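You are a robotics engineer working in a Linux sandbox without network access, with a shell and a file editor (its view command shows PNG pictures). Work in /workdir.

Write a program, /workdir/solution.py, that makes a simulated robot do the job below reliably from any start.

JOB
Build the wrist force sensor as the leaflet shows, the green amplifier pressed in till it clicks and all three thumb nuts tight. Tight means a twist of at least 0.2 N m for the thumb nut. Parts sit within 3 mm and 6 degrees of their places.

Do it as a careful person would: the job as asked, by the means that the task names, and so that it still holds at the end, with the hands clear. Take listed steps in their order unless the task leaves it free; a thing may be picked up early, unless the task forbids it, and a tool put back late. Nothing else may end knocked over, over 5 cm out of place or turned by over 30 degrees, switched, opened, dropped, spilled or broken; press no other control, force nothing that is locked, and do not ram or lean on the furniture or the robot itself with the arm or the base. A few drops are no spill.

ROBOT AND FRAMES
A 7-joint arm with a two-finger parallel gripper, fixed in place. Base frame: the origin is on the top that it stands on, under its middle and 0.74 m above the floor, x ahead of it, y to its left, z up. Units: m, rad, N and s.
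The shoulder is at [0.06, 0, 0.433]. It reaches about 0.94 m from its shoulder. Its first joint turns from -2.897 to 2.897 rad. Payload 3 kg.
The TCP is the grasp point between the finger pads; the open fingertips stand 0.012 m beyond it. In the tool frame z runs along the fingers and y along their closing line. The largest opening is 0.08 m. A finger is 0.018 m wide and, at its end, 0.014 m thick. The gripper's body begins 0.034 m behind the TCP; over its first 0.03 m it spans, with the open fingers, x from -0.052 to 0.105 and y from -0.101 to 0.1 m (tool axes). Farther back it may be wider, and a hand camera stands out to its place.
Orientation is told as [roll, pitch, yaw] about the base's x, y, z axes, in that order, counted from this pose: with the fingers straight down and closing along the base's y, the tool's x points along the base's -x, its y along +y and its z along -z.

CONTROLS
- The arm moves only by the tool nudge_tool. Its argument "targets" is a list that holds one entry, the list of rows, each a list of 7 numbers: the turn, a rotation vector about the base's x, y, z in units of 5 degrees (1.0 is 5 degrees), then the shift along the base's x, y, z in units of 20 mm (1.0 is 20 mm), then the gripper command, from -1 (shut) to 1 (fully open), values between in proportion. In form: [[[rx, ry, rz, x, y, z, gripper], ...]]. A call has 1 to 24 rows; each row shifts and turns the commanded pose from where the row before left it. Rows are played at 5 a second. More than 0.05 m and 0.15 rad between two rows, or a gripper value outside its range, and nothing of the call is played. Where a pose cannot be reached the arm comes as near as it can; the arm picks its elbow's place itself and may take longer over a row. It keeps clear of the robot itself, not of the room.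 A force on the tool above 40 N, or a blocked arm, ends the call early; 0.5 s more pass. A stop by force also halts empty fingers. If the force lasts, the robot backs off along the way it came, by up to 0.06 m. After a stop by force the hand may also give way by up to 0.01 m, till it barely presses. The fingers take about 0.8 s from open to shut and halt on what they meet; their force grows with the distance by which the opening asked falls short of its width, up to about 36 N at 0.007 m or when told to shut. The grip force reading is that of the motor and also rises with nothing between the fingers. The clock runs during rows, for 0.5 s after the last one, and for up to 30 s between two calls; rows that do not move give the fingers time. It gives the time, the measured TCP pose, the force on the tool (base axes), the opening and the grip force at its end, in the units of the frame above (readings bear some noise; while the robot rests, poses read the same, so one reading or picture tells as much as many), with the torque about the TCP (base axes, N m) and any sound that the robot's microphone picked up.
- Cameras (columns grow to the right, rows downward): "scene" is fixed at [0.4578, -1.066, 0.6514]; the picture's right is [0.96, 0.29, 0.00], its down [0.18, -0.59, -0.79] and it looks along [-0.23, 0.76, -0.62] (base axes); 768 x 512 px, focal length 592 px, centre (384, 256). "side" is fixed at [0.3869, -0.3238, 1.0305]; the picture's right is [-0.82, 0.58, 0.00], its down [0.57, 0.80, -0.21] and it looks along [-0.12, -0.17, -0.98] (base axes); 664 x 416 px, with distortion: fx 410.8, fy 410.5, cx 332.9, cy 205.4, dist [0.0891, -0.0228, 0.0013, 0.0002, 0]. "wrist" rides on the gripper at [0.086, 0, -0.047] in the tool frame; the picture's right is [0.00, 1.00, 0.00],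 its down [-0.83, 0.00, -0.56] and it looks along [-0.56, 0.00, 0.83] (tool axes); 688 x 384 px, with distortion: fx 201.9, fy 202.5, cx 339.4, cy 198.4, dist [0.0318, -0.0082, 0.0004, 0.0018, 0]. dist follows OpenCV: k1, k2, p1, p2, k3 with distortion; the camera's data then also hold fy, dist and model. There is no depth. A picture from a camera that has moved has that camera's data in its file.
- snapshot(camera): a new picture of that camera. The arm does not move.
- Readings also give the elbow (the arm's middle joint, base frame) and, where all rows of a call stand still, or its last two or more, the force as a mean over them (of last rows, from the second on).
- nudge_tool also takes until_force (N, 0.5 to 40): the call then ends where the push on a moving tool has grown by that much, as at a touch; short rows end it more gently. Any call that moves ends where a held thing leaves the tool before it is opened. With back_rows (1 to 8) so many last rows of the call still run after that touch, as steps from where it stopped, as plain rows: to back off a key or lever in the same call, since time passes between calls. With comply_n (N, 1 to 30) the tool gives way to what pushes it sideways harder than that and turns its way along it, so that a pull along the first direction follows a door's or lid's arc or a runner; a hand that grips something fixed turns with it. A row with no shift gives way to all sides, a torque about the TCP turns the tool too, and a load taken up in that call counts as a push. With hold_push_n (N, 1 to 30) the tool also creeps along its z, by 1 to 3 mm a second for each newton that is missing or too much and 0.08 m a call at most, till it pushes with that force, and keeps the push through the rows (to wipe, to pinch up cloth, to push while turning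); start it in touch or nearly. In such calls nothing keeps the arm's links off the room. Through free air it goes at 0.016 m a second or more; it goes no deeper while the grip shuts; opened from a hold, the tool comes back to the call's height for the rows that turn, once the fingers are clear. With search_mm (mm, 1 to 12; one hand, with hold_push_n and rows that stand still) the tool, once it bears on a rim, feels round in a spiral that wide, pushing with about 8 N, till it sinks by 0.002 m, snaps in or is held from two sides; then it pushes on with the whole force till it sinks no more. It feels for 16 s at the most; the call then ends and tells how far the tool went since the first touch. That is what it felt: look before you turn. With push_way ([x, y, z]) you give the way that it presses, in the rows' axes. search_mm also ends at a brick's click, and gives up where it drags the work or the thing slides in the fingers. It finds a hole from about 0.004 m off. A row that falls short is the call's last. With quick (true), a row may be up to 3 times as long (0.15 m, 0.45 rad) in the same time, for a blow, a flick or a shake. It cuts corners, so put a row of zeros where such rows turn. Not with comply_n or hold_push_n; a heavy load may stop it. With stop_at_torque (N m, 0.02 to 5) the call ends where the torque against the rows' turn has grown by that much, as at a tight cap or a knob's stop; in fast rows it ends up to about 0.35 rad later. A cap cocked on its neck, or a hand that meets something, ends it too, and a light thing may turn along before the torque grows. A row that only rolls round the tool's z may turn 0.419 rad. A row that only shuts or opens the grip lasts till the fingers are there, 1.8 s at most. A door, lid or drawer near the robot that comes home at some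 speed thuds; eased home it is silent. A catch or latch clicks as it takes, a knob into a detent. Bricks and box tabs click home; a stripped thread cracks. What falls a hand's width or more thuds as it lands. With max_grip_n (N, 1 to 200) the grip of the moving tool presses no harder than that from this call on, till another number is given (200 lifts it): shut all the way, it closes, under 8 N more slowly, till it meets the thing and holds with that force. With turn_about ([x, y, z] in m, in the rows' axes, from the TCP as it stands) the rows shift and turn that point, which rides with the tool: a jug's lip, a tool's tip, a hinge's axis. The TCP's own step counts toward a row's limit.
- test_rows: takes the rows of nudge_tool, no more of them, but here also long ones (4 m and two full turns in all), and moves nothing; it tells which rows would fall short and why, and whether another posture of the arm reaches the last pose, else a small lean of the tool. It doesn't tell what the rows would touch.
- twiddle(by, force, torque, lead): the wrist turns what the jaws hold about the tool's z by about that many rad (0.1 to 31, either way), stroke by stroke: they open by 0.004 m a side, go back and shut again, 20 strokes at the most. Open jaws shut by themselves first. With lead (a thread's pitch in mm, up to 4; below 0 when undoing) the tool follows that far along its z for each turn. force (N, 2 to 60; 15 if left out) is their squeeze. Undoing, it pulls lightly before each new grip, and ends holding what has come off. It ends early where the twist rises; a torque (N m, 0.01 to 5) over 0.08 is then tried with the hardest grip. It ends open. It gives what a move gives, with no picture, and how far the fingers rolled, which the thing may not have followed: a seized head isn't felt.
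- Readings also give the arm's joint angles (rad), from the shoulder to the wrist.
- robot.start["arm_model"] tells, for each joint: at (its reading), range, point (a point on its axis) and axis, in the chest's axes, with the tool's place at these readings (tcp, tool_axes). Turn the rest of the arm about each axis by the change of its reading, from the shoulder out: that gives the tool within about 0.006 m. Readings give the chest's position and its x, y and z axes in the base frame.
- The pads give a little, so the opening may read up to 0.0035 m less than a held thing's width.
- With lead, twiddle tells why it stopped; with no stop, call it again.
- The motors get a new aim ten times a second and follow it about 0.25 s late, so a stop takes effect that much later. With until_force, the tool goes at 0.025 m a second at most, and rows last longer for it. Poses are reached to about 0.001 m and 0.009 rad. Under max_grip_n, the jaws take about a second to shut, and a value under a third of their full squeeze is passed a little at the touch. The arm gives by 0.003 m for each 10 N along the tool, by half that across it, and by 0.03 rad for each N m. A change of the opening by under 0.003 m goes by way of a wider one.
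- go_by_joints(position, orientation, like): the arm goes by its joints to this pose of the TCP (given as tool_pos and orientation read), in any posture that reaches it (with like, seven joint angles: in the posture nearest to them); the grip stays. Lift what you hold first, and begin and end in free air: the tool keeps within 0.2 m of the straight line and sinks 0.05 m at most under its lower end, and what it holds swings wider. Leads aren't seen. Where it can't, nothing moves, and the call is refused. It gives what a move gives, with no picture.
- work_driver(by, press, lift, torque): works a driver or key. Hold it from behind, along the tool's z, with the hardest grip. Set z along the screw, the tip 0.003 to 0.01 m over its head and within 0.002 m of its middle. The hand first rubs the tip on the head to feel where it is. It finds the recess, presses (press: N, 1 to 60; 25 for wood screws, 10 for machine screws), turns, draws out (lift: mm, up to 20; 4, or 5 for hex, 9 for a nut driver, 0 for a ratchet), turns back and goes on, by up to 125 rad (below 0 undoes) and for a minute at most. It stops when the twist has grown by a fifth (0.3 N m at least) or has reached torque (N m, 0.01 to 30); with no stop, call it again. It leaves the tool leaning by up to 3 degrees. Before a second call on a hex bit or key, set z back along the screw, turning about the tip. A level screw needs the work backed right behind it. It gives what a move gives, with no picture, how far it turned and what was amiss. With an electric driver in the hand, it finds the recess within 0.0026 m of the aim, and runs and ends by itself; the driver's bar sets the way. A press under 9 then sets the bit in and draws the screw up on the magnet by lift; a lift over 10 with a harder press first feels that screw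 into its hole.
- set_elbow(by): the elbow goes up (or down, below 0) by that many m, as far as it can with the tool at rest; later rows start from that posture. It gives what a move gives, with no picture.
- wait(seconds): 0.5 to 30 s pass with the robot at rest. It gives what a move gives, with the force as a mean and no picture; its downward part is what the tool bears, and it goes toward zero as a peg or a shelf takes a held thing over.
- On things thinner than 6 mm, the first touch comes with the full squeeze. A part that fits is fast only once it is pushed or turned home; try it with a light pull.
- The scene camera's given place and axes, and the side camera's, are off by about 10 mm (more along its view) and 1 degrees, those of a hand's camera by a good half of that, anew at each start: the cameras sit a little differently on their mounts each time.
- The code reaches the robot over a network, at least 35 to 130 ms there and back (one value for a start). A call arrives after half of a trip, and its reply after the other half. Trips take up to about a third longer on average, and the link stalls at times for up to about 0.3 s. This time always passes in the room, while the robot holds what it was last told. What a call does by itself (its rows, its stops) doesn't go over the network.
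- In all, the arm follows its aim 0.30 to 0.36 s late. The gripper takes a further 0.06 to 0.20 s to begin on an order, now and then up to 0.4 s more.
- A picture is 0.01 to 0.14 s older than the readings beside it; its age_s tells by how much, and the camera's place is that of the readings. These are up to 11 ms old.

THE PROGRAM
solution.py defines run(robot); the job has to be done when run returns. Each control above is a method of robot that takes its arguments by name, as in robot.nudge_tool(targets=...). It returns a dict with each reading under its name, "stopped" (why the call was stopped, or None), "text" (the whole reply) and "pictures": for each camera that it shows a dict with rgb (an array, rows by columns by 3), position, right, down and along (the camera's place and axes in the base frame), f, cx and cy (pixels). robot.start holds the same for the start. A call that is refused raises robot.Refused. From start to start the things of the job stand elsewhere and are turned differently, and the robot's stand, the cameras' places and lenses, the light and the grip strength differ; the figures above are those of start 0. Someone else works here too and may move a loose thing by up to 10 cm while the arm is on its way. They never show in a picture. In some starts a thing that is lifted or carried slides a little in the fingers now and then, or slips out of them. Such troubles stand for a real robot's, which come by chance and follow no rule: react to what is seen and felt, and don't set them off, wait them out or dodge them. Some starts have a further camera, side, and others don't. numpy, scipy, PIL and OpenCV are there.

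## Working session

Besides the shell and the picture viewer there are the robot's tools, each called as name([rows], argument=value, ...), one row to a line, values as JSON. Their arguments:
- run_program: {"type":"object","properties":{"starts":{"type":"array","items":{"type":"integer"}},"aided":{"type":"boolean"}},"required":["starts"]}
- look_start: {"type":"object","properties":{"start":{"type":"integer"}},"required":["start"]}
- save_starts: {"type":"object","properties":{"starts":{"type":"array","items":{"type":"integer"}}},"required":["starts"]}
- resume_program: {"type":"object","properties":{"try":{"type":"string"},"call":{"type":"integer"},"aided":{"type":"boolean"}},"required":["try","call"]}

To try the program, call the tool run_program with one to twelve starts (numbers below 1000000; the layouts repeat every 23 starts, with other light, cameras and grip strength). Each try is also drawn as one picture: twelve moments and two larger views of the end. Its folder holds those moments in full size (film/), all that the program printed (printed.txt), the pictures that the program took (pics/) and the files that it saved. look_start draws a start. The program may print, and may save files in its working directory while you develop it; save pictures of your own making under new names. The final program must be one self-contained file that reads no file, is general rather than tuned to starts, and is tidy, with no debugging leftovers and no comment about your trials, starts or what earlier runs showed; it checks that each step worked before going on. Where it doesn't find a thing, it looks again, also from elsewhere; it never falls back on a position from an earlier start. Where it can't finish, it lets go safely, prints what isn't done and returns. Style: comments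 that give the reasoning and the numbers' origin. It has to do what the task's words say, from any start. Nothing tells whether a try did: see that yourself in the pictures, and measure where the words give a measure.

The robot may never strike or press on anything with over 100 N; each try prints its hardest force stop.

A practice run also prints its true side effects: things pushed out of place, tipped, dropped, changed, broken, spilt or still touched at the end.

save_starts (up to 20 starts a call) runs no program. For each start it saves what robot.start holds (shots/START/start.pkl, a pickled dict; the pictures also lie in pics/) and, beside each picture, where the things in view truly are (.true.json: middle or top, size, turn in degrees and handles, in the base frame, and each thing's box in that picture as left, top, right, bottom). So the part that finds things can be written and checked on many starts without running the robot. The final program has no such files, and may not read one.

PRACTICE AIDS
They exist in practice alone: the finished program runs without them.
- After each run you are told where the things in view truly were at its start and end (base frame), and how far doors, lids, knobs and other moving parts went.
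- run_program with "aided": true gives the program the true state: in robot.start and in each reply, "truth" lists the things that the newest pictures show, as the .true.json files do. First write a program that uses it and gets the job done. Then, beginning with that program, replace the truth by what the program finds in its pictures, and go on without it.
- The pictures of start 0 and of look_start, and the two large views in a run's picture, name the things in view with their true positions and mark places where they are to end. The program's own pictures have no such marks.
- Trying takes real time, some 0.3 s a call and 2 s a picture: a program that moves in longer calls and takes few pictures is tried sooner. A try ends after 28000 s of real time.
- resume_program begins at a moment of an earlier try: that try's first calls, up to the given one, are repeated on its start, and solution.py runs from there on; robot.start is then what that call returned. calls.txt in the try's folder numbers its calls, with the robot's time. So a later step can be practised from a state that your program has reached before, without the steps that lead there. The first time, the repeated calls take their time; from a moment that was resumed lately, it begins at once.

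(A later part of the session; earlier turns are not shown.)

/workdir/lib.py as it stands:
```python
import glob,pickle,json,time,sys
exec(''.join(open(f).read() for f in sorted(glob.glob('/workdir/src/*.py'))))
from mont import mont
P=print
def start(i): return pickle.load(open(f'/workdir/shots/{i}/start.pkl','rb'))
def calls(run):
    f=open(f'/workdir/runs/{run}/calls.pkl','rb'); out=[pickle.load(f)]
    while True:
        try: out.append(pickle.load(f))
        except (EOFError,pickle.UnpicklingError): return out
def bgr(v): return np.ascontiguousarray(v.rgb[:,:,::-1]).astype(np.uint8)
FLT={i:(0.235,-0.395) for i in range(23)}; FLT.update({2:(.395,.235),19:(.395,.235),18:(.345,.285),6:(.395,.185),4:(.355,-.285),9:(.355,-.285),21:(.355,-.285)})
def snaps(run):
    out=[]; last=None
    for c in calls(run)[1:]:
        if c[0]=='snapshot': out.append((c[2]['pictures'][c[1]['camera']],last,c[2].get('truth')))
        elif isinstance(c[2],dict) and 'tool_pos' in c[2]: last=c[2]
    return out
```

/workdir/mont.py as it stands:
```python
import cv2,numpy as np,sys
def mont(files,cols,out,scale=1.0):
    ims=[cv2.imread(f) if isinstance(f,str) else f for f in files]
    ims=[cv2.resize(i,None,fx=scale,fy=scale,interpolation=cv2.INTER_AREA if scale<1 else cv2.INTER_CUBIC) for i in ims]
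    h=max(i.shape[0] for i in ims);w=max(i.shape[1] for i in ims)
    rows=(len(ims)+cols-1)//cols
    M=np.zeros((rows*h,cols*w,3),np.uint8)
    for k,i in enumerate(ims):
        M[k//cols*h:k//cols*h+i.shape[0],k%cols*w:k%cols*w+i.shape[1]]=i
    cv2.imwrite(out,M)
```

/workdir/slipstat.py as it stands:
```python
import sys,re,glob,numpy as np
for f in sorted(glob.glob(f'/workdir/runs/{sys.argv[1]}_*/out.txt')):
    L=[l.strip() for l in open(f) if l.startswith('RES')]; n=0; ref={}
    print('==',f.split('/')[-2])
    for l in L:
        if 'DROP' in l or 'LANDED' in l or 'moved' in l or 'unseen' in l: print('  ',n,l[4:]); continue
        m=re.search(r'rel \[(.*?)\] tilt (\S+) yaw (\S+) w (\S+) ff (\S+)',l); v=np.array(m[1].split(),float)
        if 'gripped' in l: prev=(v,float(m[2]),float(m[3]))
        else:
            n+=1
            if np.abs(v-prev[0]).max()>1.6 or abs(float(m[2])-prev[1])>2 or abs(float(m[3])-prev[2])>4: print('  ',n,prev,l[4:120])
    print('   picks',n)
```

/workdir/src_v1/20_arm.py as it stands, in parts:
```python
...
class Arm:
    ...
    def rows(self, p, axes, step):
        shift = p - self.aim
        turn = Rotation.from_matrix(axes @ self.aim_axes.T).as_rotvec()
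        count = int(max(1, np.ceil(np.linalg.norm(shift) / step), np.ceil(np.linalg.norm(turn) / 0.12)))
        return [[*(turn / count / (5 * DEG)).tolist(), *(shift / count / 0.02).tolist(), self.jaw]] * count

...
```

```bash
cd /workdir; python slipstat.py 015 2>&1 | cut -c1-220; python slipstat.py 016 2>&1 | cut -c1-220; cat probe_slip.py | head -70
```

```text
== 015_start0
Traceback (most recent call last):
  File "/workdir/slipstat.py", line 7, in <module>
    m=re.search(r'rel \[(.*?)\] tilt (\S+) yaw (\S+) w (\S+) ff (\S+)',l); v=np.array(m[1].split(),float)
                                                                                      ~^^^
TypeError: 'NoneType' object is not subscriptable
== 016_start1
   picks 0
== 016_start10
   1 (array([-0.8, -0.7, 26.7]), 0.0, -163.0) carried6 load cap t 25.1 rel [ 0.2 -0.8 44.6] tilt 0 yaw -163 w 0.1 ff 26.3 at [0.055, -0.309, 0.006] [0.0, 0.012]
   3 DROP 200 load cap 9.5 [  54. -308.   50.] [  55. -309.   15.]
   3 LANDED load cap t 79.0 rel [ 45.9  -1.2 128.4] tilt 0 yaw -164 w 30.2 ff 0.0 at [0.007, -0.309, 0.006] [0.0, 0.012]
   6 (array([0.7, 0.4, 7.8]), 0.0, -156.0) carried6 preload bush t 133.4 rel [ 0.6 -0.1  9.6] tilt 0 yaw -156 w 18.3 ff 7.1 at [0.379, -0.293, 0.041] [0.034, 0
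   picks 7
== 016_start12
   11 (array([-0.3,  0.3,  7. ]), 0.0, -115.0) carried200 preload bush t 208.5 rel [-0.2  0.1  8.3] tilt 3 yaw -106 w 18.6 ff 29.2 at [0.082, -0.307, 0.044] [0.035
   12 (array([-0.3,  0.3,  7. ]), 0.0, -115.0) carried6 preload bush t 224.8 rel [-1.4 -0.4  9.5] tilt 0 yaw -106 w 18.9 ff 7.9 at [0.083, -0.309, 0.042] [0.035, 0
   20 DROP 200 load cell 3.6 [ 419. -222.   65.] [ 367. -280.   30.]
   20 LANDED load cell t 405.4 rel [ 38.7 -43.9 121.8] tilt 0 yaw -77 w 30.0 ff 0.2 at [0.38, -0.265, 0.013] [0.0, 0.025]
   picks 20
== 016_start3
   15 (array([ 0.5, -0.2,  7.8]), 0.0, -8.0) carried200 preload bush t 290.8 rel [ 0.4 -0.   9.4] tilt 0 yaw -8 w 19.2 ff 22.4 at [0.352, -0.434, 0.042] [0.035, 
   28 (array([-0.3, -0.5,  8.9]), 0.0, 177.0) carried6 thumb nut t 547.4 rel [-1.6  0.6 10.6] tilt 0 yaw 176 w 25.6 ff 6.4 at [0.423, -0.238, 0.044] [0.036, 0.052
   29 (array([ 47.2, -86.5,  15.1]), 0.0, -18.0) carried200 load cell t 578.9 rel [ 46.7 -85.4  53.6] tilt 0 yaw -18 w 0.1 ff 16.8 at [0.349, -0.217, 0.013] [0.0, 0.
   30 (array([ 46.3, -84.9,  16.8]), 0.0, -18.0) carried6 load cell t 595.3 rel [ 46.1 -85.7  51.9] tilt 0 yaw -18 w 0.0 ff 0.0 at [0.349, -0.217, 0.013] [0.0, 0.025
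   31 (array([ 46.3, -84.9,  16.8]), 0.0, -18.0) carried200 load cell t 611.2 rel [ 47.7 -84.9  50.7] tilt 0 yaw -18 w 0.2 ff 16.4 at [0.349, -0.217, 0.013] [0.0, 0.
   32 (array([ 46.3, -84.9,  16.8]), 0.0, -18.0) carried6 load cell t 627.6 rel [ 47.1 -85.7  52.2] tilt 0 yaw -18 w 0.0 ff 0.1 at [0.349, -0.217, 0.013] [0.0, 0.025
   picks 36
== 016_start4
   4 (array([-0.7,  0.3, 12.6]), 0.0, 0.0) carried200 amplifier t 77.7 rel [-0.   0.6 14.3] tilt 0 yaw 0 w 20.7 ff 43.4 at [0.318, -0.163, 0.044] [0.036, 0.052
   12 (array([-0.1, -0.4,  7.5]), 0.0, 179.0) carried200 preload bush t 238.0 rel [-0.2  0.6  9.4] tilt 0 yaw 179 w 19.0 ff 42.9 at [0.559, -0.271, 0.042] [0.035,
   15 DROP 200 load cell 3.5 [ 686. -190.   65.] [ 654. -264.   30.]
   15 LANDED load cell t 312.1 rel [-12.7 -29.7 121.8] tilt 0 yaw -108 w 29.9 ff 0.0 at [0.672, -0.222, 0.013] [0.0, 0.025]
   24 (array([ 0.7,  0.1, 17.3]), 0.0, 4.0) carried6 load cell t 489.8 rel [ 0.3 -0.4 18.1] tilt 0 yaw 9 w 7.5 ff 5.1 at [0.573, -0.173, 0.045] [0.033, 0.058]
   29 (array([ 0.5, -0.5,  8.5]), 0.0, 48.0) carried200 load cap t 586.8 rel [ 0.1  0.3 12. ] tilt 5 yaw 49 w 16.5 ff 42.3 at [0.363, -0.454, 0.037] [0.03, 0.044
   picks 31
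== 016_start5
   3 (array([-0.5,  0.1, 12.6]), 0.0, 90.0) carried6 amplifier t 58.8 rel [ 0.1  0.4 14.4] tilt 0 yaw 90 w 21.5 ff 7.0 at [0.133, -0.307, 0.043] [0.035, 0.051]
   16 (array([ 2.8,  0.1, 17.6]), 0.0, 153.0) carried200 load cell t 312.9 rel [ 2.3  0.1 18.7] tilt 0 yaw 160 w 6.4 ff 40.9 at [0.083, -0.346, 0.048] [0.035, 0.0
   32 (array([-1.6,  0.4,  8.7]), 0.0, 68.0) carried200 load cap t 626.8 rel [-1.8  0.4 10.6] tilt 0 yaw 69 w 16.3 ff 40.7 at [0.404, -0.204, 0.04] [0.034, 0.046
   picks 32
== 016_start8
   5 DROP 200 load cell 3.6 [ 376. -102.   64.] [ 334. -169.   30.]
   5 LANDED load cell t 117.0 rel [ 13.7  23.8 120.5] tilt 0 yaw -37 w 30.1 ff 0.1 at [0.353, -0.116, 0.013] [0.0, 0.025]
   picks 13
== 016_start9
   1 (array([-13.1,  84.4,  17.8]), 0.0, 178.0) carried200 load cell t 24.3 rel [-14.4  83.4  54. ] tilt 0 yaw 178 w 0.2 ff 29.5 at [0.477, -0.277, 0.013] [0.0, 0.0
   2 (array([-13.2,  84.9,  17.2]), 0.0, 178.0) carried6 load cell t 40.5 rel [-14.6  83.8  52.5] tilt 0 yaw 178 w 0.2 ff 7.6 at [0.477, -0.277, 0.013] [0.0, 0.025]
   3 (array([-13.2,  84.9,  17.2]), 0.0, 178.0) carried200 load cell t 56.5 rel [-12.3  85.2  52.8] tilt 0 yaw 178 w 0.0 ff 32.0 at [0.477, -0.277, 0.013] [0.0, 0.0
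   4 (array([-13.2,  84.9,  17.2]), 0.0, 178.0) carried6 load cell t 73.0 rel [-12.8  83.1  52.9] tilt 0 yaw 178 w 0.0 ff 11.8 at [0.477, -0.277, 0.013] [0.0, 0.025
   11 (array([0.1, 0.5, 7.3]), 0.0, 94.0) carried200 preload bush t 206.9 rel [-0.1  0.1  9.5] tilt 0 yaw 94 w 19.1 ff 41.0 at [0.448, -0.189, 0.043] [0.035, 
   12 (array([0.1, 0.5, 7.3]), 0.0, 94.0) carried6 preload bush t 223.7 rel [0.3 0.2 9.3] tilt 0 yaw 94 w 19.7 ff 4.8 at [0.45, -0.19, 0.043] [0.035, 0.05]
   12 moved load cell
   21 (array([ 0.7, -0.3, 17.8]), 0.0, 116.0) carried200 load cell t 414.9 rel [ 0.8  0.7 18.6] tilt 0 yaw 110 w 6.5 ff 40.6 at [0.59, -0.347, 0.045] [0.032, 0.05
   picks 28

NAMES={'amplifier module':AMPLIFIER,'load cell':CELL,'load cap':CAP,'housing ring':RING,'tool plate':PLATE,'preload bush':BUSH,'thumb nut':NUT}
def things(r):
    T=r['truth']
    return T['things'] if isinstance(T,dict) else T
def run(robot):
    r=_Rec(robot); B=Builder(r); a=B.arm
    g=max((g for c,p in robot.start['pictures'].items() if c!='wrist' for g in flange_guesses(View(p))),key=lambda g:g[0])[1]
    bench=B.bench=Bench(g,0); bench.built=[(g,0,0.075,0.078)]; bench.clutter=np.zeros_like(bench.heights)
    def refresh(T):
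        bench.parts=[Part(NAMES[t['name']],np.array(t['centre'][:2]),yaw=np.radians(t['yaw']-90)) for t in T if t['name'] in NAMES and (t['tilt']<5 or t['tilt']>175) and t['foot_top_z'][0]<0.002]
    def inhand(kind,tag):
        T=things(r.snapshot(camera='wrist')); c=[t for t in T if NAMES.get(t['name']) is kind]
        if not c: P('RES',tag,'unseen'); return
        t=min(c,key=lambda t:np.linalg.norm(np.array(t['centre'])-a.at))
        P('RES',tag,kind.name,'t',a.reading['time'],'rel',np.round(a.axes.T@(np.array(t['centre'])-a.at)*1000,1),'tilt',t['tilt'],'yaw',round(float(wrap(np.radians(t['yaw'])-yaw_and_lean(a.axes)[0])/DEG)),'w',round(a.width*1000,1),'ff',a.reading['finger_force'],'at',t['centre'],t['foot_top_z'])
        return t
    refresh(things(robot.start)); k=int(abs(robot.start['tool_pos'][0])*1e4)%2
    a.move(point(a.aim,0.2))
    for kind in [AMPLIFIER,CELL,CAP,BUSH,CELL,CAP,NUT,CELL,CAP]:
        opts=[p for p in bench.parts if p.kind is kind and 0.3<polar(p.xy)[0] and 0.1<apart(p.xy,bench.centre)<0.3]
        if not opts: continue
        part=opts[k%len(opts)]
        g=plan_grasp(bench,a,part,leans=[0])
        if g is None: continue
        a.set_jaw(g.opening)
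        if not a.travel(g.hover,g.axes,g.joints): continue
        c=[t for t in things(r.snapshot(camera='wrist')) if NAMES.get(t['name']) is kind and apart(t['centre'],part.xy)<0.004]
        if not c: P('RES moved',kind.name); bench.parts.remove(part); continue
        a.move(g.tcp+0.02*UP); a.move(g.tcp,step=0.005,until_force=5)
        for rep in range(4):
            k+=1; grip=(6,200)[k%2]
            def chk():
                if a.width<w-0.003: raise Dropped
            try:
                a.set_jaw(0,max_grip_n=grip); w=a.width; t0=a.reading['time']
                if rep<2: inhand(kind,'gripped%d'%grip)
                up=g.tcp+0.035*UP; d=point(heading(polar(up)[1]+np.pi/2),0)*0.08
                if apart(up+d,bench.centre)<apart(up-d,bench.centre): d=-d
                a.move(up,step=0.01); chk()
                for _ in range(2):
                    a.move(up+d,step=0.015); chk(); a.move(up,step=0.015); chk()
                a.call('wait',seconds=0.5); inhand(kind,'carried%d'%grip)
                a.move(g.tcp+6*MM*UP,step=0.01); chk(); a.move(g.tcp,step=0.003,until_force=4); chk()
                a.set_jaw(g.opening); a.move(g.tcp)
            except Dropped:
                P('RES DROP',grip,kind.name,round(a.reading['time']-t0,1),np.round(a.at*1000),np.round(g.tcp*1000),a.heard[-40:]); a.heard=''
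                a.set_jaw(0.03); a.move(point(a.aim,TRAVEL_Z)); a.call('wait',seconds=2); inhand(kind,'LANDED')
                refresh(things(r.snapshot(camera='scene')))
                break
        a.move(point(a.aim,TRAVEL_Z))
```

```bash
cd /workdir; sed -n 152,172p runs/017_start3/out.txt | cut -c1-230; sed -n 204,236p runs/017_start3/out.txt | cut -c1-230; grep -c REFUSED runs/017*/out.txt; python - <<'E'
from lib import *
C=calls('017_start3')
for n in (137,138,181,182): print(n,C[n][0],{k:np.round(v,3).tolist() for k,v in C[n][1].items()})
E
```

```text
RES plan load cap [ 195.3 -250.4    5.8] 0 [60.  0.] 0.028 0.4 [-0.8  0.4 -0.5  2.6 -2.4 -0.3  0.2]
 #124 nudge 208.6 (211) [252.2, -427.4, 134.0] [0.1, -0.2, -59.8] F [-0.15, 0.08, 0.09] w 28.0 q [-1.2, 0.4, 0.0, 2.5, -0.0, 0.3, -0.1] 
 #125 go_by 212.4 (214) [226.3, -308.1, 135.0] [-0.1, 0.2, 67.2] F [0.2, -0.9, 0.2] w 28.0 q [-1.1, 0.2, 0.0, 2.8, -0.1, 0.1, -2.2] 
 #126 go_by 214.4 (215) [216.0, -288.0, 134.4] [-5.7, 5.0, 64.3] F [1.0, 0.8, 0.1] w 28.0 q [-0.7, 0.3, -0.5, 2.9, -0.8, -0.2, -1.6] 
 #127 go_by 216.6 (217) [272.8, -279.5, 137.2] [-8.2, 2.3, 62.3] F [0.4, 0.6, -0.2] w 28.0 q [-0.9, 0.3, -0.3, 2.7, -1.6, -0.2, -0.6] 
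 #128 go_by 218.6 (219) [195.1, -250.6, 135.3] [-0.2, 0.1, 60.0] F [0.4, 0.6, -0.2] w 28.0 q [-0.7, 0.4, -0.5, 2.6, -2.3, -0.3, 0.1] 
 #129 nudge 219.7 (220) [194.1, -250.7, 95.4] [-0.1, 0.1, 60.0] F [-0.2, -0.2, -1.4] w 28.0 q [-1.1, 0.5, -0.2, 2.6, -2.2, -0.1, -0.1] 
 #130 wait 220.8 (221) [194.2, -250.7, 95.6] [-0.1, 0.1, 60.0] F [0.02, -0.14, -0.19] w 28.0 q [-1.1, 0.5, -0.2, 2.6, -2.2, -0.1, -0.1] 
 #131 snap wrist
 #132 nudge 222.2 (224) [194.2, -250.6, 95.5] [-0.1, 0.1, 60.0] F [0.03, -0.1, -0.29] w 28.0 q [-1.1, 0.5, -0.2, 2.6, -2.2, -0.1, -0.1] 
 #133 nudge 223.2 (224) [195.1, -250.0, 95.3] [-0.1, 0.1, 60.0] F [0.2, -0.1, 0.5] w 28.0 q [-1.1, 0.5, -0.2, 2.6, -2.2, -0.1, -0.1] 
 #134 nudge 227.1 (227) [194.4, -249.0, 14.4] [-0.1, 0.1, 60.0] F [1.3, 0.8, 0.3] w 28.0 q [-1.4, 0.7, 0.1, 2.4, -2.4, 0.1, 0.1] 
 #135 nudge 229.5 (230) [194.4, -249.0, 14.3] [-0.1, 0.1, 60.0] F [0.19, -0.07, -0.1] w 17.2 q [-1.4, 0.7, 0.1, 2.4, -2.4, 0.1, 0.1] 
RES grip load cap 17.2 18.0 14.0
 #136 nudge 232.1 (234) [196.5, -250.5, 58.1] [-0.1, 0.1, 60.0] F [0.1, -0.5, 0.0] w 17.2 q [-1.2, 0.6, -0.0, 2.5, -2.3, -0.0, 0.0] 
 #137 go_by 234.2 (238) [207.2, -270.0, 58.8] [-0.8, -3.5, 63.8] F [-0.5, 0.0, -1.0] w 17.2 q [-1.5, 0.6, 0.1, 2.6, -1.7, -0.0, -0.8] 
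 #138 go_by_joints REFUSED it found no way there; nothing moved
RES way (10, [59, 51, 51, 51, 50, 50, 50, 50, 61, 62])
 #139 nudge 237.0 (242) [253.9, -360.9, 62.0] [0.0, 0.0, 59.9] F [-0.3, -0.3, -1.6] w 17.2 q [-1.5, 0.6, 0.3, 2.5, -1.1, 0.2, -1.3] 
 #140 nudge 238.0 (243) [254.2, -361.3, 58.1] [-0.1, 0.0, 59.9] F [-0.6, -0.7, 0.4] w 17.2 q [-1.5, 0.6, 0.2, 2.4, -1.1, 0.2, -1.2] 
 #141 nudge 240.1 (246) [254.6, -361.2, 48.5] [0.0, 0.0, 59.9] F [0.4, 0.5, 0.9] w 17.2 q [-1.5, 0.7, 0.2, 2.4, -1.2, 0.1, -1.2] STOP
RES plan load cap [329.2 -28.9   5.8] 0 [330.   0.] 0.028 0.45 [-0.4  0.4  0.5  2.6  2.4 -0.2 -1.9]
 #164 nudge 279.7 (288) [197.4, -395.2, 133.8] [-0.1, -0.1, -179.9] F [-0.12, -0.04, 0.13] w 28.5 q [-1.0, 0.3, -0.2, 2.6, 0.3, 0.2, 1.6] 
 #165 nudge 282.3 (290) [196.5, -395.3, 344.2] [-0.1, -0.1, -179.9] F [0.0, -0.6, 0.6] w 28.5 q [-0.8, -0.3, -0.4, 2.6, -0.2, 0.8, 2.0] 
 #166 go_by 285.1 (293) [408.0, -36.9, 345.1] [-0.3, -0.2, -38.3] F [0.6, -0.7, -0.1] w 28.5 q [-0.1, -0.5, 0.0, 2.8, -0.0, 0.8, 0.6] 
 #167 go_by 287.3 (294) [407.9, -37.4, 135.0] [0.2, -0.1, -38.4] F [-1.3, 0.0, 0.2] w 28.5 q [-0.1, 0.2, 0.0, 2.8, 0.0, 0.1, 0.6] 
 #168 go_by 289.2 (295) [381.1, -34.3, 134.8] [4.5, -5.3, -35.4] F [0.2, -0.2, 0.3] w 28.5 q [-0.5, 0.3, 0.5, 2.9, 0.7, -0.2, -0.1] 
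 #169 go_by 291.4 (298) [390.0, -87.7, 136.5] [1.7, -7.3, -32.8] F [0.1, 0.5, 0.7] w 28.5 q [-0.2, 0.3, 0.3, 2.7, 1.6, -0.1, -1.0] 
 #170 go_by 293.4 (299) [329.7, -29.0, 135.2] [-0.2, -0.1, -30.1] F [-0.3, -0.2, 0.7] w 28.5 q [-0.4, 0.4, 0.5, 2.6, 2.3, -0.2, -1.7] 
 #171 nudge 294.5 (300) [329.0, -28.9, 96.7] [-0.1, 0.0, -30.1] F [-0.4, -0.6, 0.2] w 28.5 q [-0.1, 0.5, 0.2, 2.6, 2.2, -0.1, -1.6] 
 #172 wait 295.5 (301) [328.9, -29.4, 96.9] [-0.1, 0.0, -30.1] F [-0.07, 0.0, -0.04] w 28.5 q [-0.0, 0.5, 0.2, 2.6, 2.2, -0.1, -1.6] 
 #173 snap wrist
 #174 nudge 296.9 (304) [328.9, -29.4, 96.9] [-0.1, 0.0, -30.1] F [-0.07, 0.18, -0.36] w 28.5 q [-0.0, 0.5, 0.2, 2.6, 2.2, -0.1, -1.6] 
 #175 nudge 297.8 (304) [328.4, -31.0, 95.4] [-0.1, 0.0, -30.1] F [0.5, -0.2, 0.0] w 28.5 q [-0.0, 0.5, 0.2, 2.6, 2.2, -0.1, -1.6] 
 #176 nudge 301.8 (307) [329.3, -31.9, 15.2] [-0.1, 0.0, -30.2] F [0.0, 0.1, -0.4] w 28.5 q [0.2, 0.7, -0.1, 2.5, 2.4, 0.1, -1.7] 
 #177 nudge 303.3 (309) [329.2, -31.9, 15.2] [-0.1, 0.0, -30.1] F [-0.08, -0.11, -0.04] w 17.2 q [0.2, 0.7, -0.1, 2.5, 2.4, 0.1, -1.7] 
RES grip load cap 17.2 18.0 14.2
 #178 nudge 308.9 (316) [328.3, -30.8, 135.5] [-0.1, 0.0, -30.2] F [0.2, 0.4, -0.5] w 17.2 q [-0.4, 0.4, 0.5, 2.7, 2.3, -0.3, -1.7] 
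 #179 nudge 314.4 (323) [328.2, -30.8, 255.0] [-0.1, 0.0, -30.2] F [0.0, 0.4, -0.6] w 17.2 q [-1.5, 0.2, 1.5, 2.6, 2.8, -0.6, -2.3] 
 #180 nudge 315.5 (325) [328.3, -30.7, 258.8] [-0.1, -0.1, -30.2] F [-0.3, -1.0, -0.7] w 17.2 q [-1.6, 0.2, 1.6, 2.6, 2.8, -0.6, -2.4]  out of reach, approached as far as the arm can: row 2 (row 2: joint 5, 6 at its end (1 is at t
 #181 go_by 318.0 (328) [421.7, -136.7, 251.3] [1.2, -23.7, -32.5] F [0.2, 0.6, 0.0] w 17.2 q [-1.1, 0.0, 1.0, 2.7, 1.9, -0.2, -1.5] 
 #182 go_by_joints REFUSED it found no way there; nothing moved
RES way None
RES way None
RES high way
 #183 go_by 320.6 (331) [447.4, -172.8, 277.9] [2.3, -28.6, -37.4] F [0.2, 0.0, -0.2] w 17.2 q [-1.1, -0.1, 1.0, 2.8, 1.3, -0.2, -0.8] 
 #184 go_by 322.5 (334) [421.9, -137.3, 251.5] [3.2, -27.8, -42.3] F [0.3, 0.0, -0.6] w 17.2 q [-1.2, -0.1, 1.1, 3.0, 0.6, -0.3, 0.0] 
 #185 go_by 324.3 (337) [421.7, -137.1, 251.1] [0.2, -23.5, -47.2] F [-0.2, 0.0, -0.7] w 17.2 q [-1.3, -0.3, 1.1, 3.0, -0.0, -0.1, 0.6] 
 #186 nudge 326.0 (339) [421.1, -138.3, 343.9] [0.2, -23.5, -47.1] F [0.0, 0.0, 0.4] w 17.2 q [-0.7, -0.5, 0.5, 2.9, 0.1, 0.3, 0.5] 
 #187 go_by 328.7 (342) [255.3, -427.6, 344.8] [0.2, 0.0, -59.8] F [0.4, 0.2, -0.3] w 17.2 q [-1.1, -0.1, -0.0, 2.4, -0.0, 0.8, -0.1] 
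 #188 go_by 331.4 (346) [254.5, -427.8, 135.0] [-0.2, 0.0, -59.8] F [-0.2, 0.1, -0.4] w 17.2 q [-1.1, 0.4, -0.0, 2.5, -0.0, 0.3, -0.1] 
 #189 nudge 335.3 (350) [256.3, -428.8, 60.6] [-0.2, 0.0, -59.8] F [0.0, -0.6, -0.4] w 17.2 q [-1.1, 0.6, -0.0, 2.4, -0.0, 0.1, -0.1] 
 #190 nudge 336.5 (352) [254.7, -428.4, 60.3] [-0.2, 0.0, -59.8] F [0.2, 0.0, 0.4] w 17.2 q [-1.1, 0.6, -0.0, 2.4, -0.0, 0.1, -0.1] 
 #191 nudge 337.6 (353) [254.3, -427.7, 60.3] [-0.2, 0.0, -59.8] F [0.5, 0.2, 0.8] w 17.2 q [-1.1, 0.6, -0.0, 2.4, -0.0, 0.1, -0.1] 
runs/017_start0/out.txt:1
runs/017_start1/out.txt:0
runs/017_start13/out.txt:2
runs/017_start14/out.txt:0
runs/017_start19/out.txt:0
runs/017_start3/out.txt:2
runs/017_start4/out.txt:0
runs/017_start9/out.txt:4
137 go_by_joints {'position': [0.207, -0.27, 0.059], 'orientation': [-0.017, -0.063, 1.115], 'like': [-1.487, 0.601, 0.08, 2.584, -1.746, -0.004, -0.788]}
138 go_by_joints {'position': [0.217, -0.288, 0.058], 'orientation': [-0.041, -0.059, 1.183], 'like': [-1.169, 0.577, -0.119, 2.724, -0.778, -0.19, -1.684]}
181 go_by_joints {'position': [0.421, -0.136, 0.251], 'orientation': [0.02, -0.416, -0.568], 'like': [-1.106, 0.019, 1.06, 2.687, 1.898, -0.212, -1.429]}
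182 go_by_joints {'position': [0.474, -0.09, 0.27], 'orientation': [0.223, -0.304, -0.547], 'like': [-0.61, -0.116, 0.531, 2.783, 0.949, 0.15, -0.479]}
```

```bash
cd /workdir; grep -h -B3 REFUSED runs/0*/out.txt | cut -c1-200 | head -90; python - <<'E'
from lib import *
m=start(0)['arm_model']; print({k:np.round(v,3).tolist() if not isinstance(v,str) else v for k,v in m.items()})
E
```

```text
 #97 wait 142.8 [190.6, -228.1, 94.8] [0.0, 0.0, 165.0] F [-0.21, 0.09, -0.43] w 6.8 q [-1.0, 0.5, 0.1, 2.6, 2.4, -0.1, 0.2] 
 #98 snap wrist
 #99 nudge 144.6 [232.1, -303.8, 136.6] [0.0, 0.1, 164.9] F [0.0, -0.9, -0.2] w 6.8 q [-1.5, 0.5, 0.6, 2.4, 2.4, -0.4, 0.0] 
 #100 go_by_joints REFUSED it found no way there; nothing moved
 #101 go_by_joints REFUSED it found no way there; nothing moved
--
 #113 nudge 187.8 (197) [270.4, -97.2, 150.6] [-0.2, -0.1, -45.2] F [0.4, 0.1, -0.5] w 7.1 q [-0.9, 0.3, 0.7, 2.8, 2.2, -0.2, -1.6] 
 #114 nudge 193.2 (202) [270.9, -96.5, 266.8] [-0.2, -0.1, -45.1] F [-0.4, 0.6, 0.0] w 7.1 q [-2.6, 0.2, 2.3, 2.7, 2.9, -0.6, -2.4]  out of reach, approached as far as the arm can: row 24 (row 24: joi
 #115 go_by 195.6 (205) [329.1, -220.7, 229.2] [0.2, -19.4, -48.0] F [-0.2, 0.1, -0.3] w 7.1 q [-1.8, 0.0, 1.4, 2.7, 2.0, -0.2, -1.5] 
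 #116 go_by_joints REFUSED it found no way there; nothing moved
--
 #54 nudge 90.8 (97) [71.0, -321.4, 139.7] [-0.1, 0.2, 128.3] F [0.4, -0.1, -0.7] w 21.4 q [-1.1, 0.5, -0.6, 2.5, -2.4, -0.4, -1.5] 
 #55 nudge 95.9 (103) [71.4, -321.4, 243.5] [0.3, 0.1, 128.3] F [0.9, -0.2, 0.3] w 21.4 q [-0.8, 0.2, -0.8, 2.4, -2.9, -0.6, -0.9]  out of reach, approached as far as the arm can: row 22 (row 22: join
 #56 go_by 98.1 (106) [171.2, -408.9, 258.8] [5.0, 25.3, 124.7] F [-0.6, -0.2, 0.2] w 21.4 q [-1.3, 0.1, -0.3, 2.5, -2.0, -0.2, -1.6] 
 #57 go_by_joints REFUSED it found no way there; nothing moved
--
RES inject offset [1.53672606 0.5471873  0.        ]
 #99 nudge 176.8 (193) [219.0, -219.2, 74.1] [0.0, -0.1, -179.9] F [0.7, -0.5, -0.4] w 7.0 q [-0.8, 0.5, 0.1, 2.6, 2.3, -0.0, 0.1] 
 #100 go_by 178.6 (195) [234.0, -240.7, 73.9] [0.8, -2.6, -174.1] F [-0.3, -0.5, -0.6] w 7.0 q [-0.5, 0.5, -0.1, 2.6, 1.8, 0.0, 0.7] 
 #101 go_by_joints REFUSED it found no way there; nothing moved
--
RES grip load cap 17.2 18.0 14.0
 #136 nudge 232.1 (234) [196.5, -250.5, 58.1] [-0.1, 0.1, 60.0] F [0.1, -0.5, 0.0] w 17.2 q [-1.2, 0.6, -0.0, 2.5, -2.3, -0.0, 0.0] 
 #137 go_by 234.2 (238) [207.2, -270.0, 58.8] [-0.8, -3.5, 63.8] F [-0.5, 0.0, -1.0] w 17.2 q [-1.5, 0.6, 0.1, 2.6, -1.7, -0.0, -0.8] 
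 #138 go_by_joints REFUSED it found no way there; nothing moved
--
 #179 nudge 314.4 (323) [328.2, -30.8, 255.0] [-0.1, 0.0, -30.2] F [0.0, 0.4, -0.6] w 17.2 q [-1.5, 0.2, 1.5, 2.6, 2.8, -0.6, -2.3] 
 #180 nudge 315.5 (325) [328.3, -30.7, 258.8] [-0.1, -0.1, -30.2] F [-0.3, -1.0, -0.7] w 17.2 q [-1.6, 0.2, 1.6, 2.6, 2.8, -0.6, -2.4]  out of reach, approached as far as the arm can: row 2 (row 2: jo
 #181 go_by 318.0 (328) [421.7, -136.7, 251.3] [1.2, -23.7, -32.5] F [0.2, 0.6, 0.0] w 17.2 q [-1.1, 0.0, 1.0, 2.7, 1.9, -0.2, -1.5] 
 #182 go_by_joints REFUSED it found no way there; nothing moved
--
 #48 nudge 81.7 (88) [321.3, -91.5, 137.0] [-0.1, 0.1, 76.4] F [0.7, 0.8, 0.4] w 21.7 q [0.1, 0.4, -0.6, 2.6, -2.2, -0.3, 0.4] 
 #49 nudge 84.8 (92) [320.0, -91.6, 195.4] [-0.1, 0.1, 76.3] F [-0.2, 0.0, -0.8] w 21.7 q [0.5, 0.3, -1.0, 2.6, -2.5, -0.4, 0.7] 
 #50 go_by 87.0 (95) [423.1, -63.7, 190.7] [-15.3, -0.8, 78.9] F [0.0, 0.1, 0.7] w 21.7 q [0.2, 0.2, -0.7, 2.7, -1.7, -0.2, -0.1] 
 #51 go_by_joints REFUSED it found no way there; nothing moved
 #52 nudge 91.7 (102) [421.8, -64.4, 283.8] [-15.2, -0.8, 78.9] F [0.8, 0.4, -0.2] w 21.7 q [1.3, 0.3, -1.7, 2.5, -2.4, -0.5, 0.8] 
 #53 go_by_joints REFUSED it found no way there; nothing moved
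RES way None
RES way None
RES high way
 #54 go_by_joints REFUSED it found no way there; nothing moved
RES high way
 #55 go_by_joints REFUSED it found no way there; nothing movedTraceback (most recent call last):
  File "<stdin>", line 2, in <module>
    return _wrapfunc(a, 'round', decimals=decimals, out=out)
    return _wrapit(obj, method, *args, **kwds)
    result = getattr(arr, method)(*args, **kwds)
numpy._core._exceptions._UFuncOutputCastingError: Cannot cast ufunc 'multiply' output from dtype('float64') to dtype('bool') with casting rule 'same_kind'
```

```bash
cd /workdir; python - <<'E'
from lib import *
m=start(0)['arm_model']
for k,v in m.items(): print(k, v if isinstance(v,(str,bool)) else np.round(np.array(v,float),3).tolist())
C=calls('017_start4')
for n,c in enumerate(C[1:],1):
    if c[0]=='snapshot' and 150<n<215:
        print(n,[(t['name'],t['centre'],t['yaw'],t['tilt']) for t in c[2]['truth'] if 'flange' in t['name'] or 'ampl' in t['name']])
for n in (177,184):
    p=np.array(C[n-1][2]['tool_pos']); rows=np.array(C[n][1]['targets'][0])
    print(n,np.round((p+np.cumsum(rows[:,3:6],0)*0.02)*1000).tolist())
E
sed -n 191,209p runs/017_start4/out.txt | cut -c1-200
```

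```text
at [-0.451, 0.097, -0.013, 2.376, 0.003, 0.668, -0.467]
range [[-2.862, 2.862], [-1.728, 1.728], [-2.862, 2.862], [0.105, 3.037], [-2.862, 2.862], [-0.576, 3.124], [-3.648, 2.077]]
point [[0.06, 0.0, 0.0], [0.06, 0.0, 0.0], [0.088, -0.013, 0.314], [0.161, -0.05, 0.306], [0.432, -0.186, 0.056], [0.432, -0.186, 0.056], [0.51, -0.225, -0.051]]
axis [[0.0, 0.0, 1.0], [0.436, 0.9, 0.0], [0.087, -0.042, 0.995], [0.447, 0.894, -0.001], [0.554, -0.278, -0.785], [0.449, 0.893, 0.001], [0.0, 0.001, -1.0]]
slides [0.0, 0.0, 0.0, 0.0, 0.0, 0.0, 0.0]
tcp [0.51, -0.225, -0.151]
tool_axes [[-1.0, -0.0, -0.0], [-0.0, 1.0, 0.001], [0.0, 0.001, -1.0]]
152 [('amplifier module', [0.663, -0.15, 0.008], 22.0, 0)]
158 [('amplifier module', [0.663, -0.15, 0.008], 22.0, 0)]
164 [('amplifier module', [0.663, -0.15, 0.008], 22.0, 0)]
171 [('amplifier module', [0.663, -0.15, 0.008], 22.0, 0)]
196 [('amplifier module', [0.667, -0.124, 0.008], -3.0, 0), ('sensor flange', [0.345, -0.29, 0.039], 1.0, 0)]
199 [('amplifier module', [0.667, -0.124, 0.008], -3.0, 0), ('sensor flange', [0.345, -0.29, 0.039], 1.0, 0)]
202 [('amplifier module', [0.667, -0.124, 0.008], -3.0, 0), ('sensor flange', [0.345, -0.29, 0.039], 1.0, 0)]
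205 [('amplifier module', [0.667, -0.124, 0.008], -3.0, 0), ('sensor flange', [0.345, -0.29, 0.039], 1.0, 0)]
210 [('amplifier module', [0.667, -0.124, 0.008], -3.0, 0), ('sensor flange', [0.345, -0.29, 0.039], 1.0, 0)]
177 [[649.0, -160.0, 56.0], [634.0, -170.0, 56.0], [620.0, -179.0, 56.0], [606.0, -187.0, 56.0], [591.0, -195.0, 56.0], [577.0, -203.0, 56.0], [562.0, -210.0, 56.0], [547.0, -216.0, 56.0], [533.0, -222.0, 56.0], [518.0, -227.0, 56.0], [503.0, -232.0, 56.0], [488.0, -236.0, 56.0], [474.0, -240.0, 56.0], [459.0, -243.0, 56.0], [444.0, -246.0, 59.0], [430.0, -255.0, 77.0], [415.0, -262.0, 95.0], [400.0, -269.0, 104.0], [384.0, -275.0, 104.0], [369.0, -281.0, 95.0], [354.0, -286.0, 77.0]]
184 [[354.0, -287.0, 66.0], [359.0, -302.0, 84.0], [365.0, -317.0, 102.0], [369.0, -332.0, 102.0], [374.0, -348.0, 84.0], [378.0, -364.0, 66.0], [382.0, -380.0, 54.0], [395.0, -375.0, 54.0], [409.0, -369.0, 54.0], [423.0, -363.0, 54.0], [436.0, -356.0, 54.0], [450.0, -349.0, 54.0], [463.0, -341.0, 54.0], [476.0, -333.0, 54.0], [489.0, -324.0, 54.0], [502.0, -315.0, 54.0], [515.0, -306.0, 54.0], [527.0, -296.0, 54.0], [539.0, -285.0, 54.0], [552.0, -274.0, 54.0], [563.0, -263.0, 54.0], [575.0, -251.0, 54.0], [586.0, -239.0, 54.0], [597.0, -226.0, 54.0]]
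RES plan amplifier [ 662.5 -150.     8.1] 0 [-68.   0.] 0.031 0.44 [-0.2  0.7 -0.   1.9  0.   0.5  0.9]
 #165 nudge 290.9 (303) [682.7, -103.8, 105.1] [0.1, -0.2, 167.0] F [0.26, 0.04, 0.15] w 31.0 q [-0.2, 0.8, 0.0, 1.8, -0.0, 0.5, -3.1] 
 #166 nudge 293.5 (305) [682.8, -104.8, 320.8] [0.1, -0.1, 167.0] F [-0.1, 0.0, 0.4] w 31.0 q [-0.2, 0.4, 0.0, 1.9, -0.0, 0.9, -3.1] 
 #167 go_by 299.9 (309) [662.6, -149.4, 321.1] [0.0, 0.0, -67.8] F [0.3, 0.2, 0.2] w 31.0 q [-0.2, 0.3, -0.0, 1.9, 0.0, 0.9, 0.9] 
 #168 go_by 301.4 (311) [662.7, -149.8, 134.9] [0.0, 0.0, -67.7] F [-0.5, 0.0, 0.6] w 31.0 q [-0.2, 0.7, -0.0, 1.9, 0.0, 0.5, 0.9] 
 #169 nudge 302.6 (311) [662.2, -150.3, 94.5] [0.0, 0.0, -67.7] F [-0.6, -0.8, 0.3] w 31.0 q [-0.2, 0.8, -0.0, 1.9, 0.0, 0.5, 0.9] 
 #170 wait 303.8 (312) [662.1, -150.2, 94.4] [0.0, 0.0, -67.7] F [0.12, 0.11, -0.14] w 31.0 q [-0.2, 0.8, -0.0, 1.9, 0.0, 0.5, 0.9] 
 #171 snap wrist
 #172 nudge 305.3 (315) [662.1, -150.2, 94.3] [0.0, 0.0, -67.7] F [-0.04, 0.23, -0.25] w 31.0 q [-0.2, 0.8, -0.0, 1.9, 0.0, 0.5, 0.9] 
 #173 nudge 306.3 (316) [662.1, -150.2, 94.4] [0.0, 0.0, -67.7] F [0.6, 0.3, 0.2] w 31.0 q [-0.2, 0.8, -0.0, 1.9, 0.0, 0.5, 0.9] 
 #174 nudge 310.1 (319) [664.5, -149.6, 20.6] [0.0, 0.0, -67.7] F [-0.1, -0.5, 0.6] w 31.0 q [-0.2, 1.0, -0.0, 1.8, 0.0, 0.4, 0.9] 
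 #175 nudge 312.0 (322) [664.1, -150.3, 20.4] [0.1, 0.0, -68.2] F [-0.02, 0.26, -0.09] w 21.4 q [-0.2, 1.0, -0.0, 1.8, 0.0, 0.4, 0.9] 
RES grip amplifier 21.4 21.0 12.2
 #176 nudge 314.4 (325) [662.5, -149.9, 55.9] [0.1, 0.0, -68.2] F [0.3, -0.2, 0.3] w 21.4 q [-0.2, 0.9, -0.0, 1.8, 0.0, 0.4, 0.9] 
RES way (22, [56, 56, 56, 56, 56, 56, 56, 56, 56, 56, 56, 56, 56, 56, 56, 60, 78, 96, 104, 104, 96, 78])
 #177 nudge 319.5 (332) [353.6, -285.3, 77.4] [-0.1, 0.1, -90.0] F [-0.4, 0.0, -0.2] w 21.4 q [-0.7, 0.5, -0.0, 2.6, 0.1, 0.0, 0.7] 
 #178 nudge 321.4 (334) [353.1, -286.3, 49.2] [-0.2, 0.1, -90.1] F [-0.2, -0.1, -0.4] w 21.4 q [-0.8, 0.6, 0.0, 2.5, 0.1, -0.0, 0.7] 
 #179 nudge 322.6 (335) [354.5, -286.4, 49.2] [-0.2, 0.1, -90.1] F [-0.4, 0.1, 0.0] w 21.4 q [-0.7, 0.6, 0.0, 2.5, 0.1, -0.0, 0.7] 
 #180 nudge 323.9 (337) [354.8, -286.2, 47.8] [-0.2, 0.0, -90.1] F [0.4, -0.3, 1.3] w 21.4 q [-0.7, 0.6, 0.0, 2.5, 0.1, -0.0, 0.7] STOP
```

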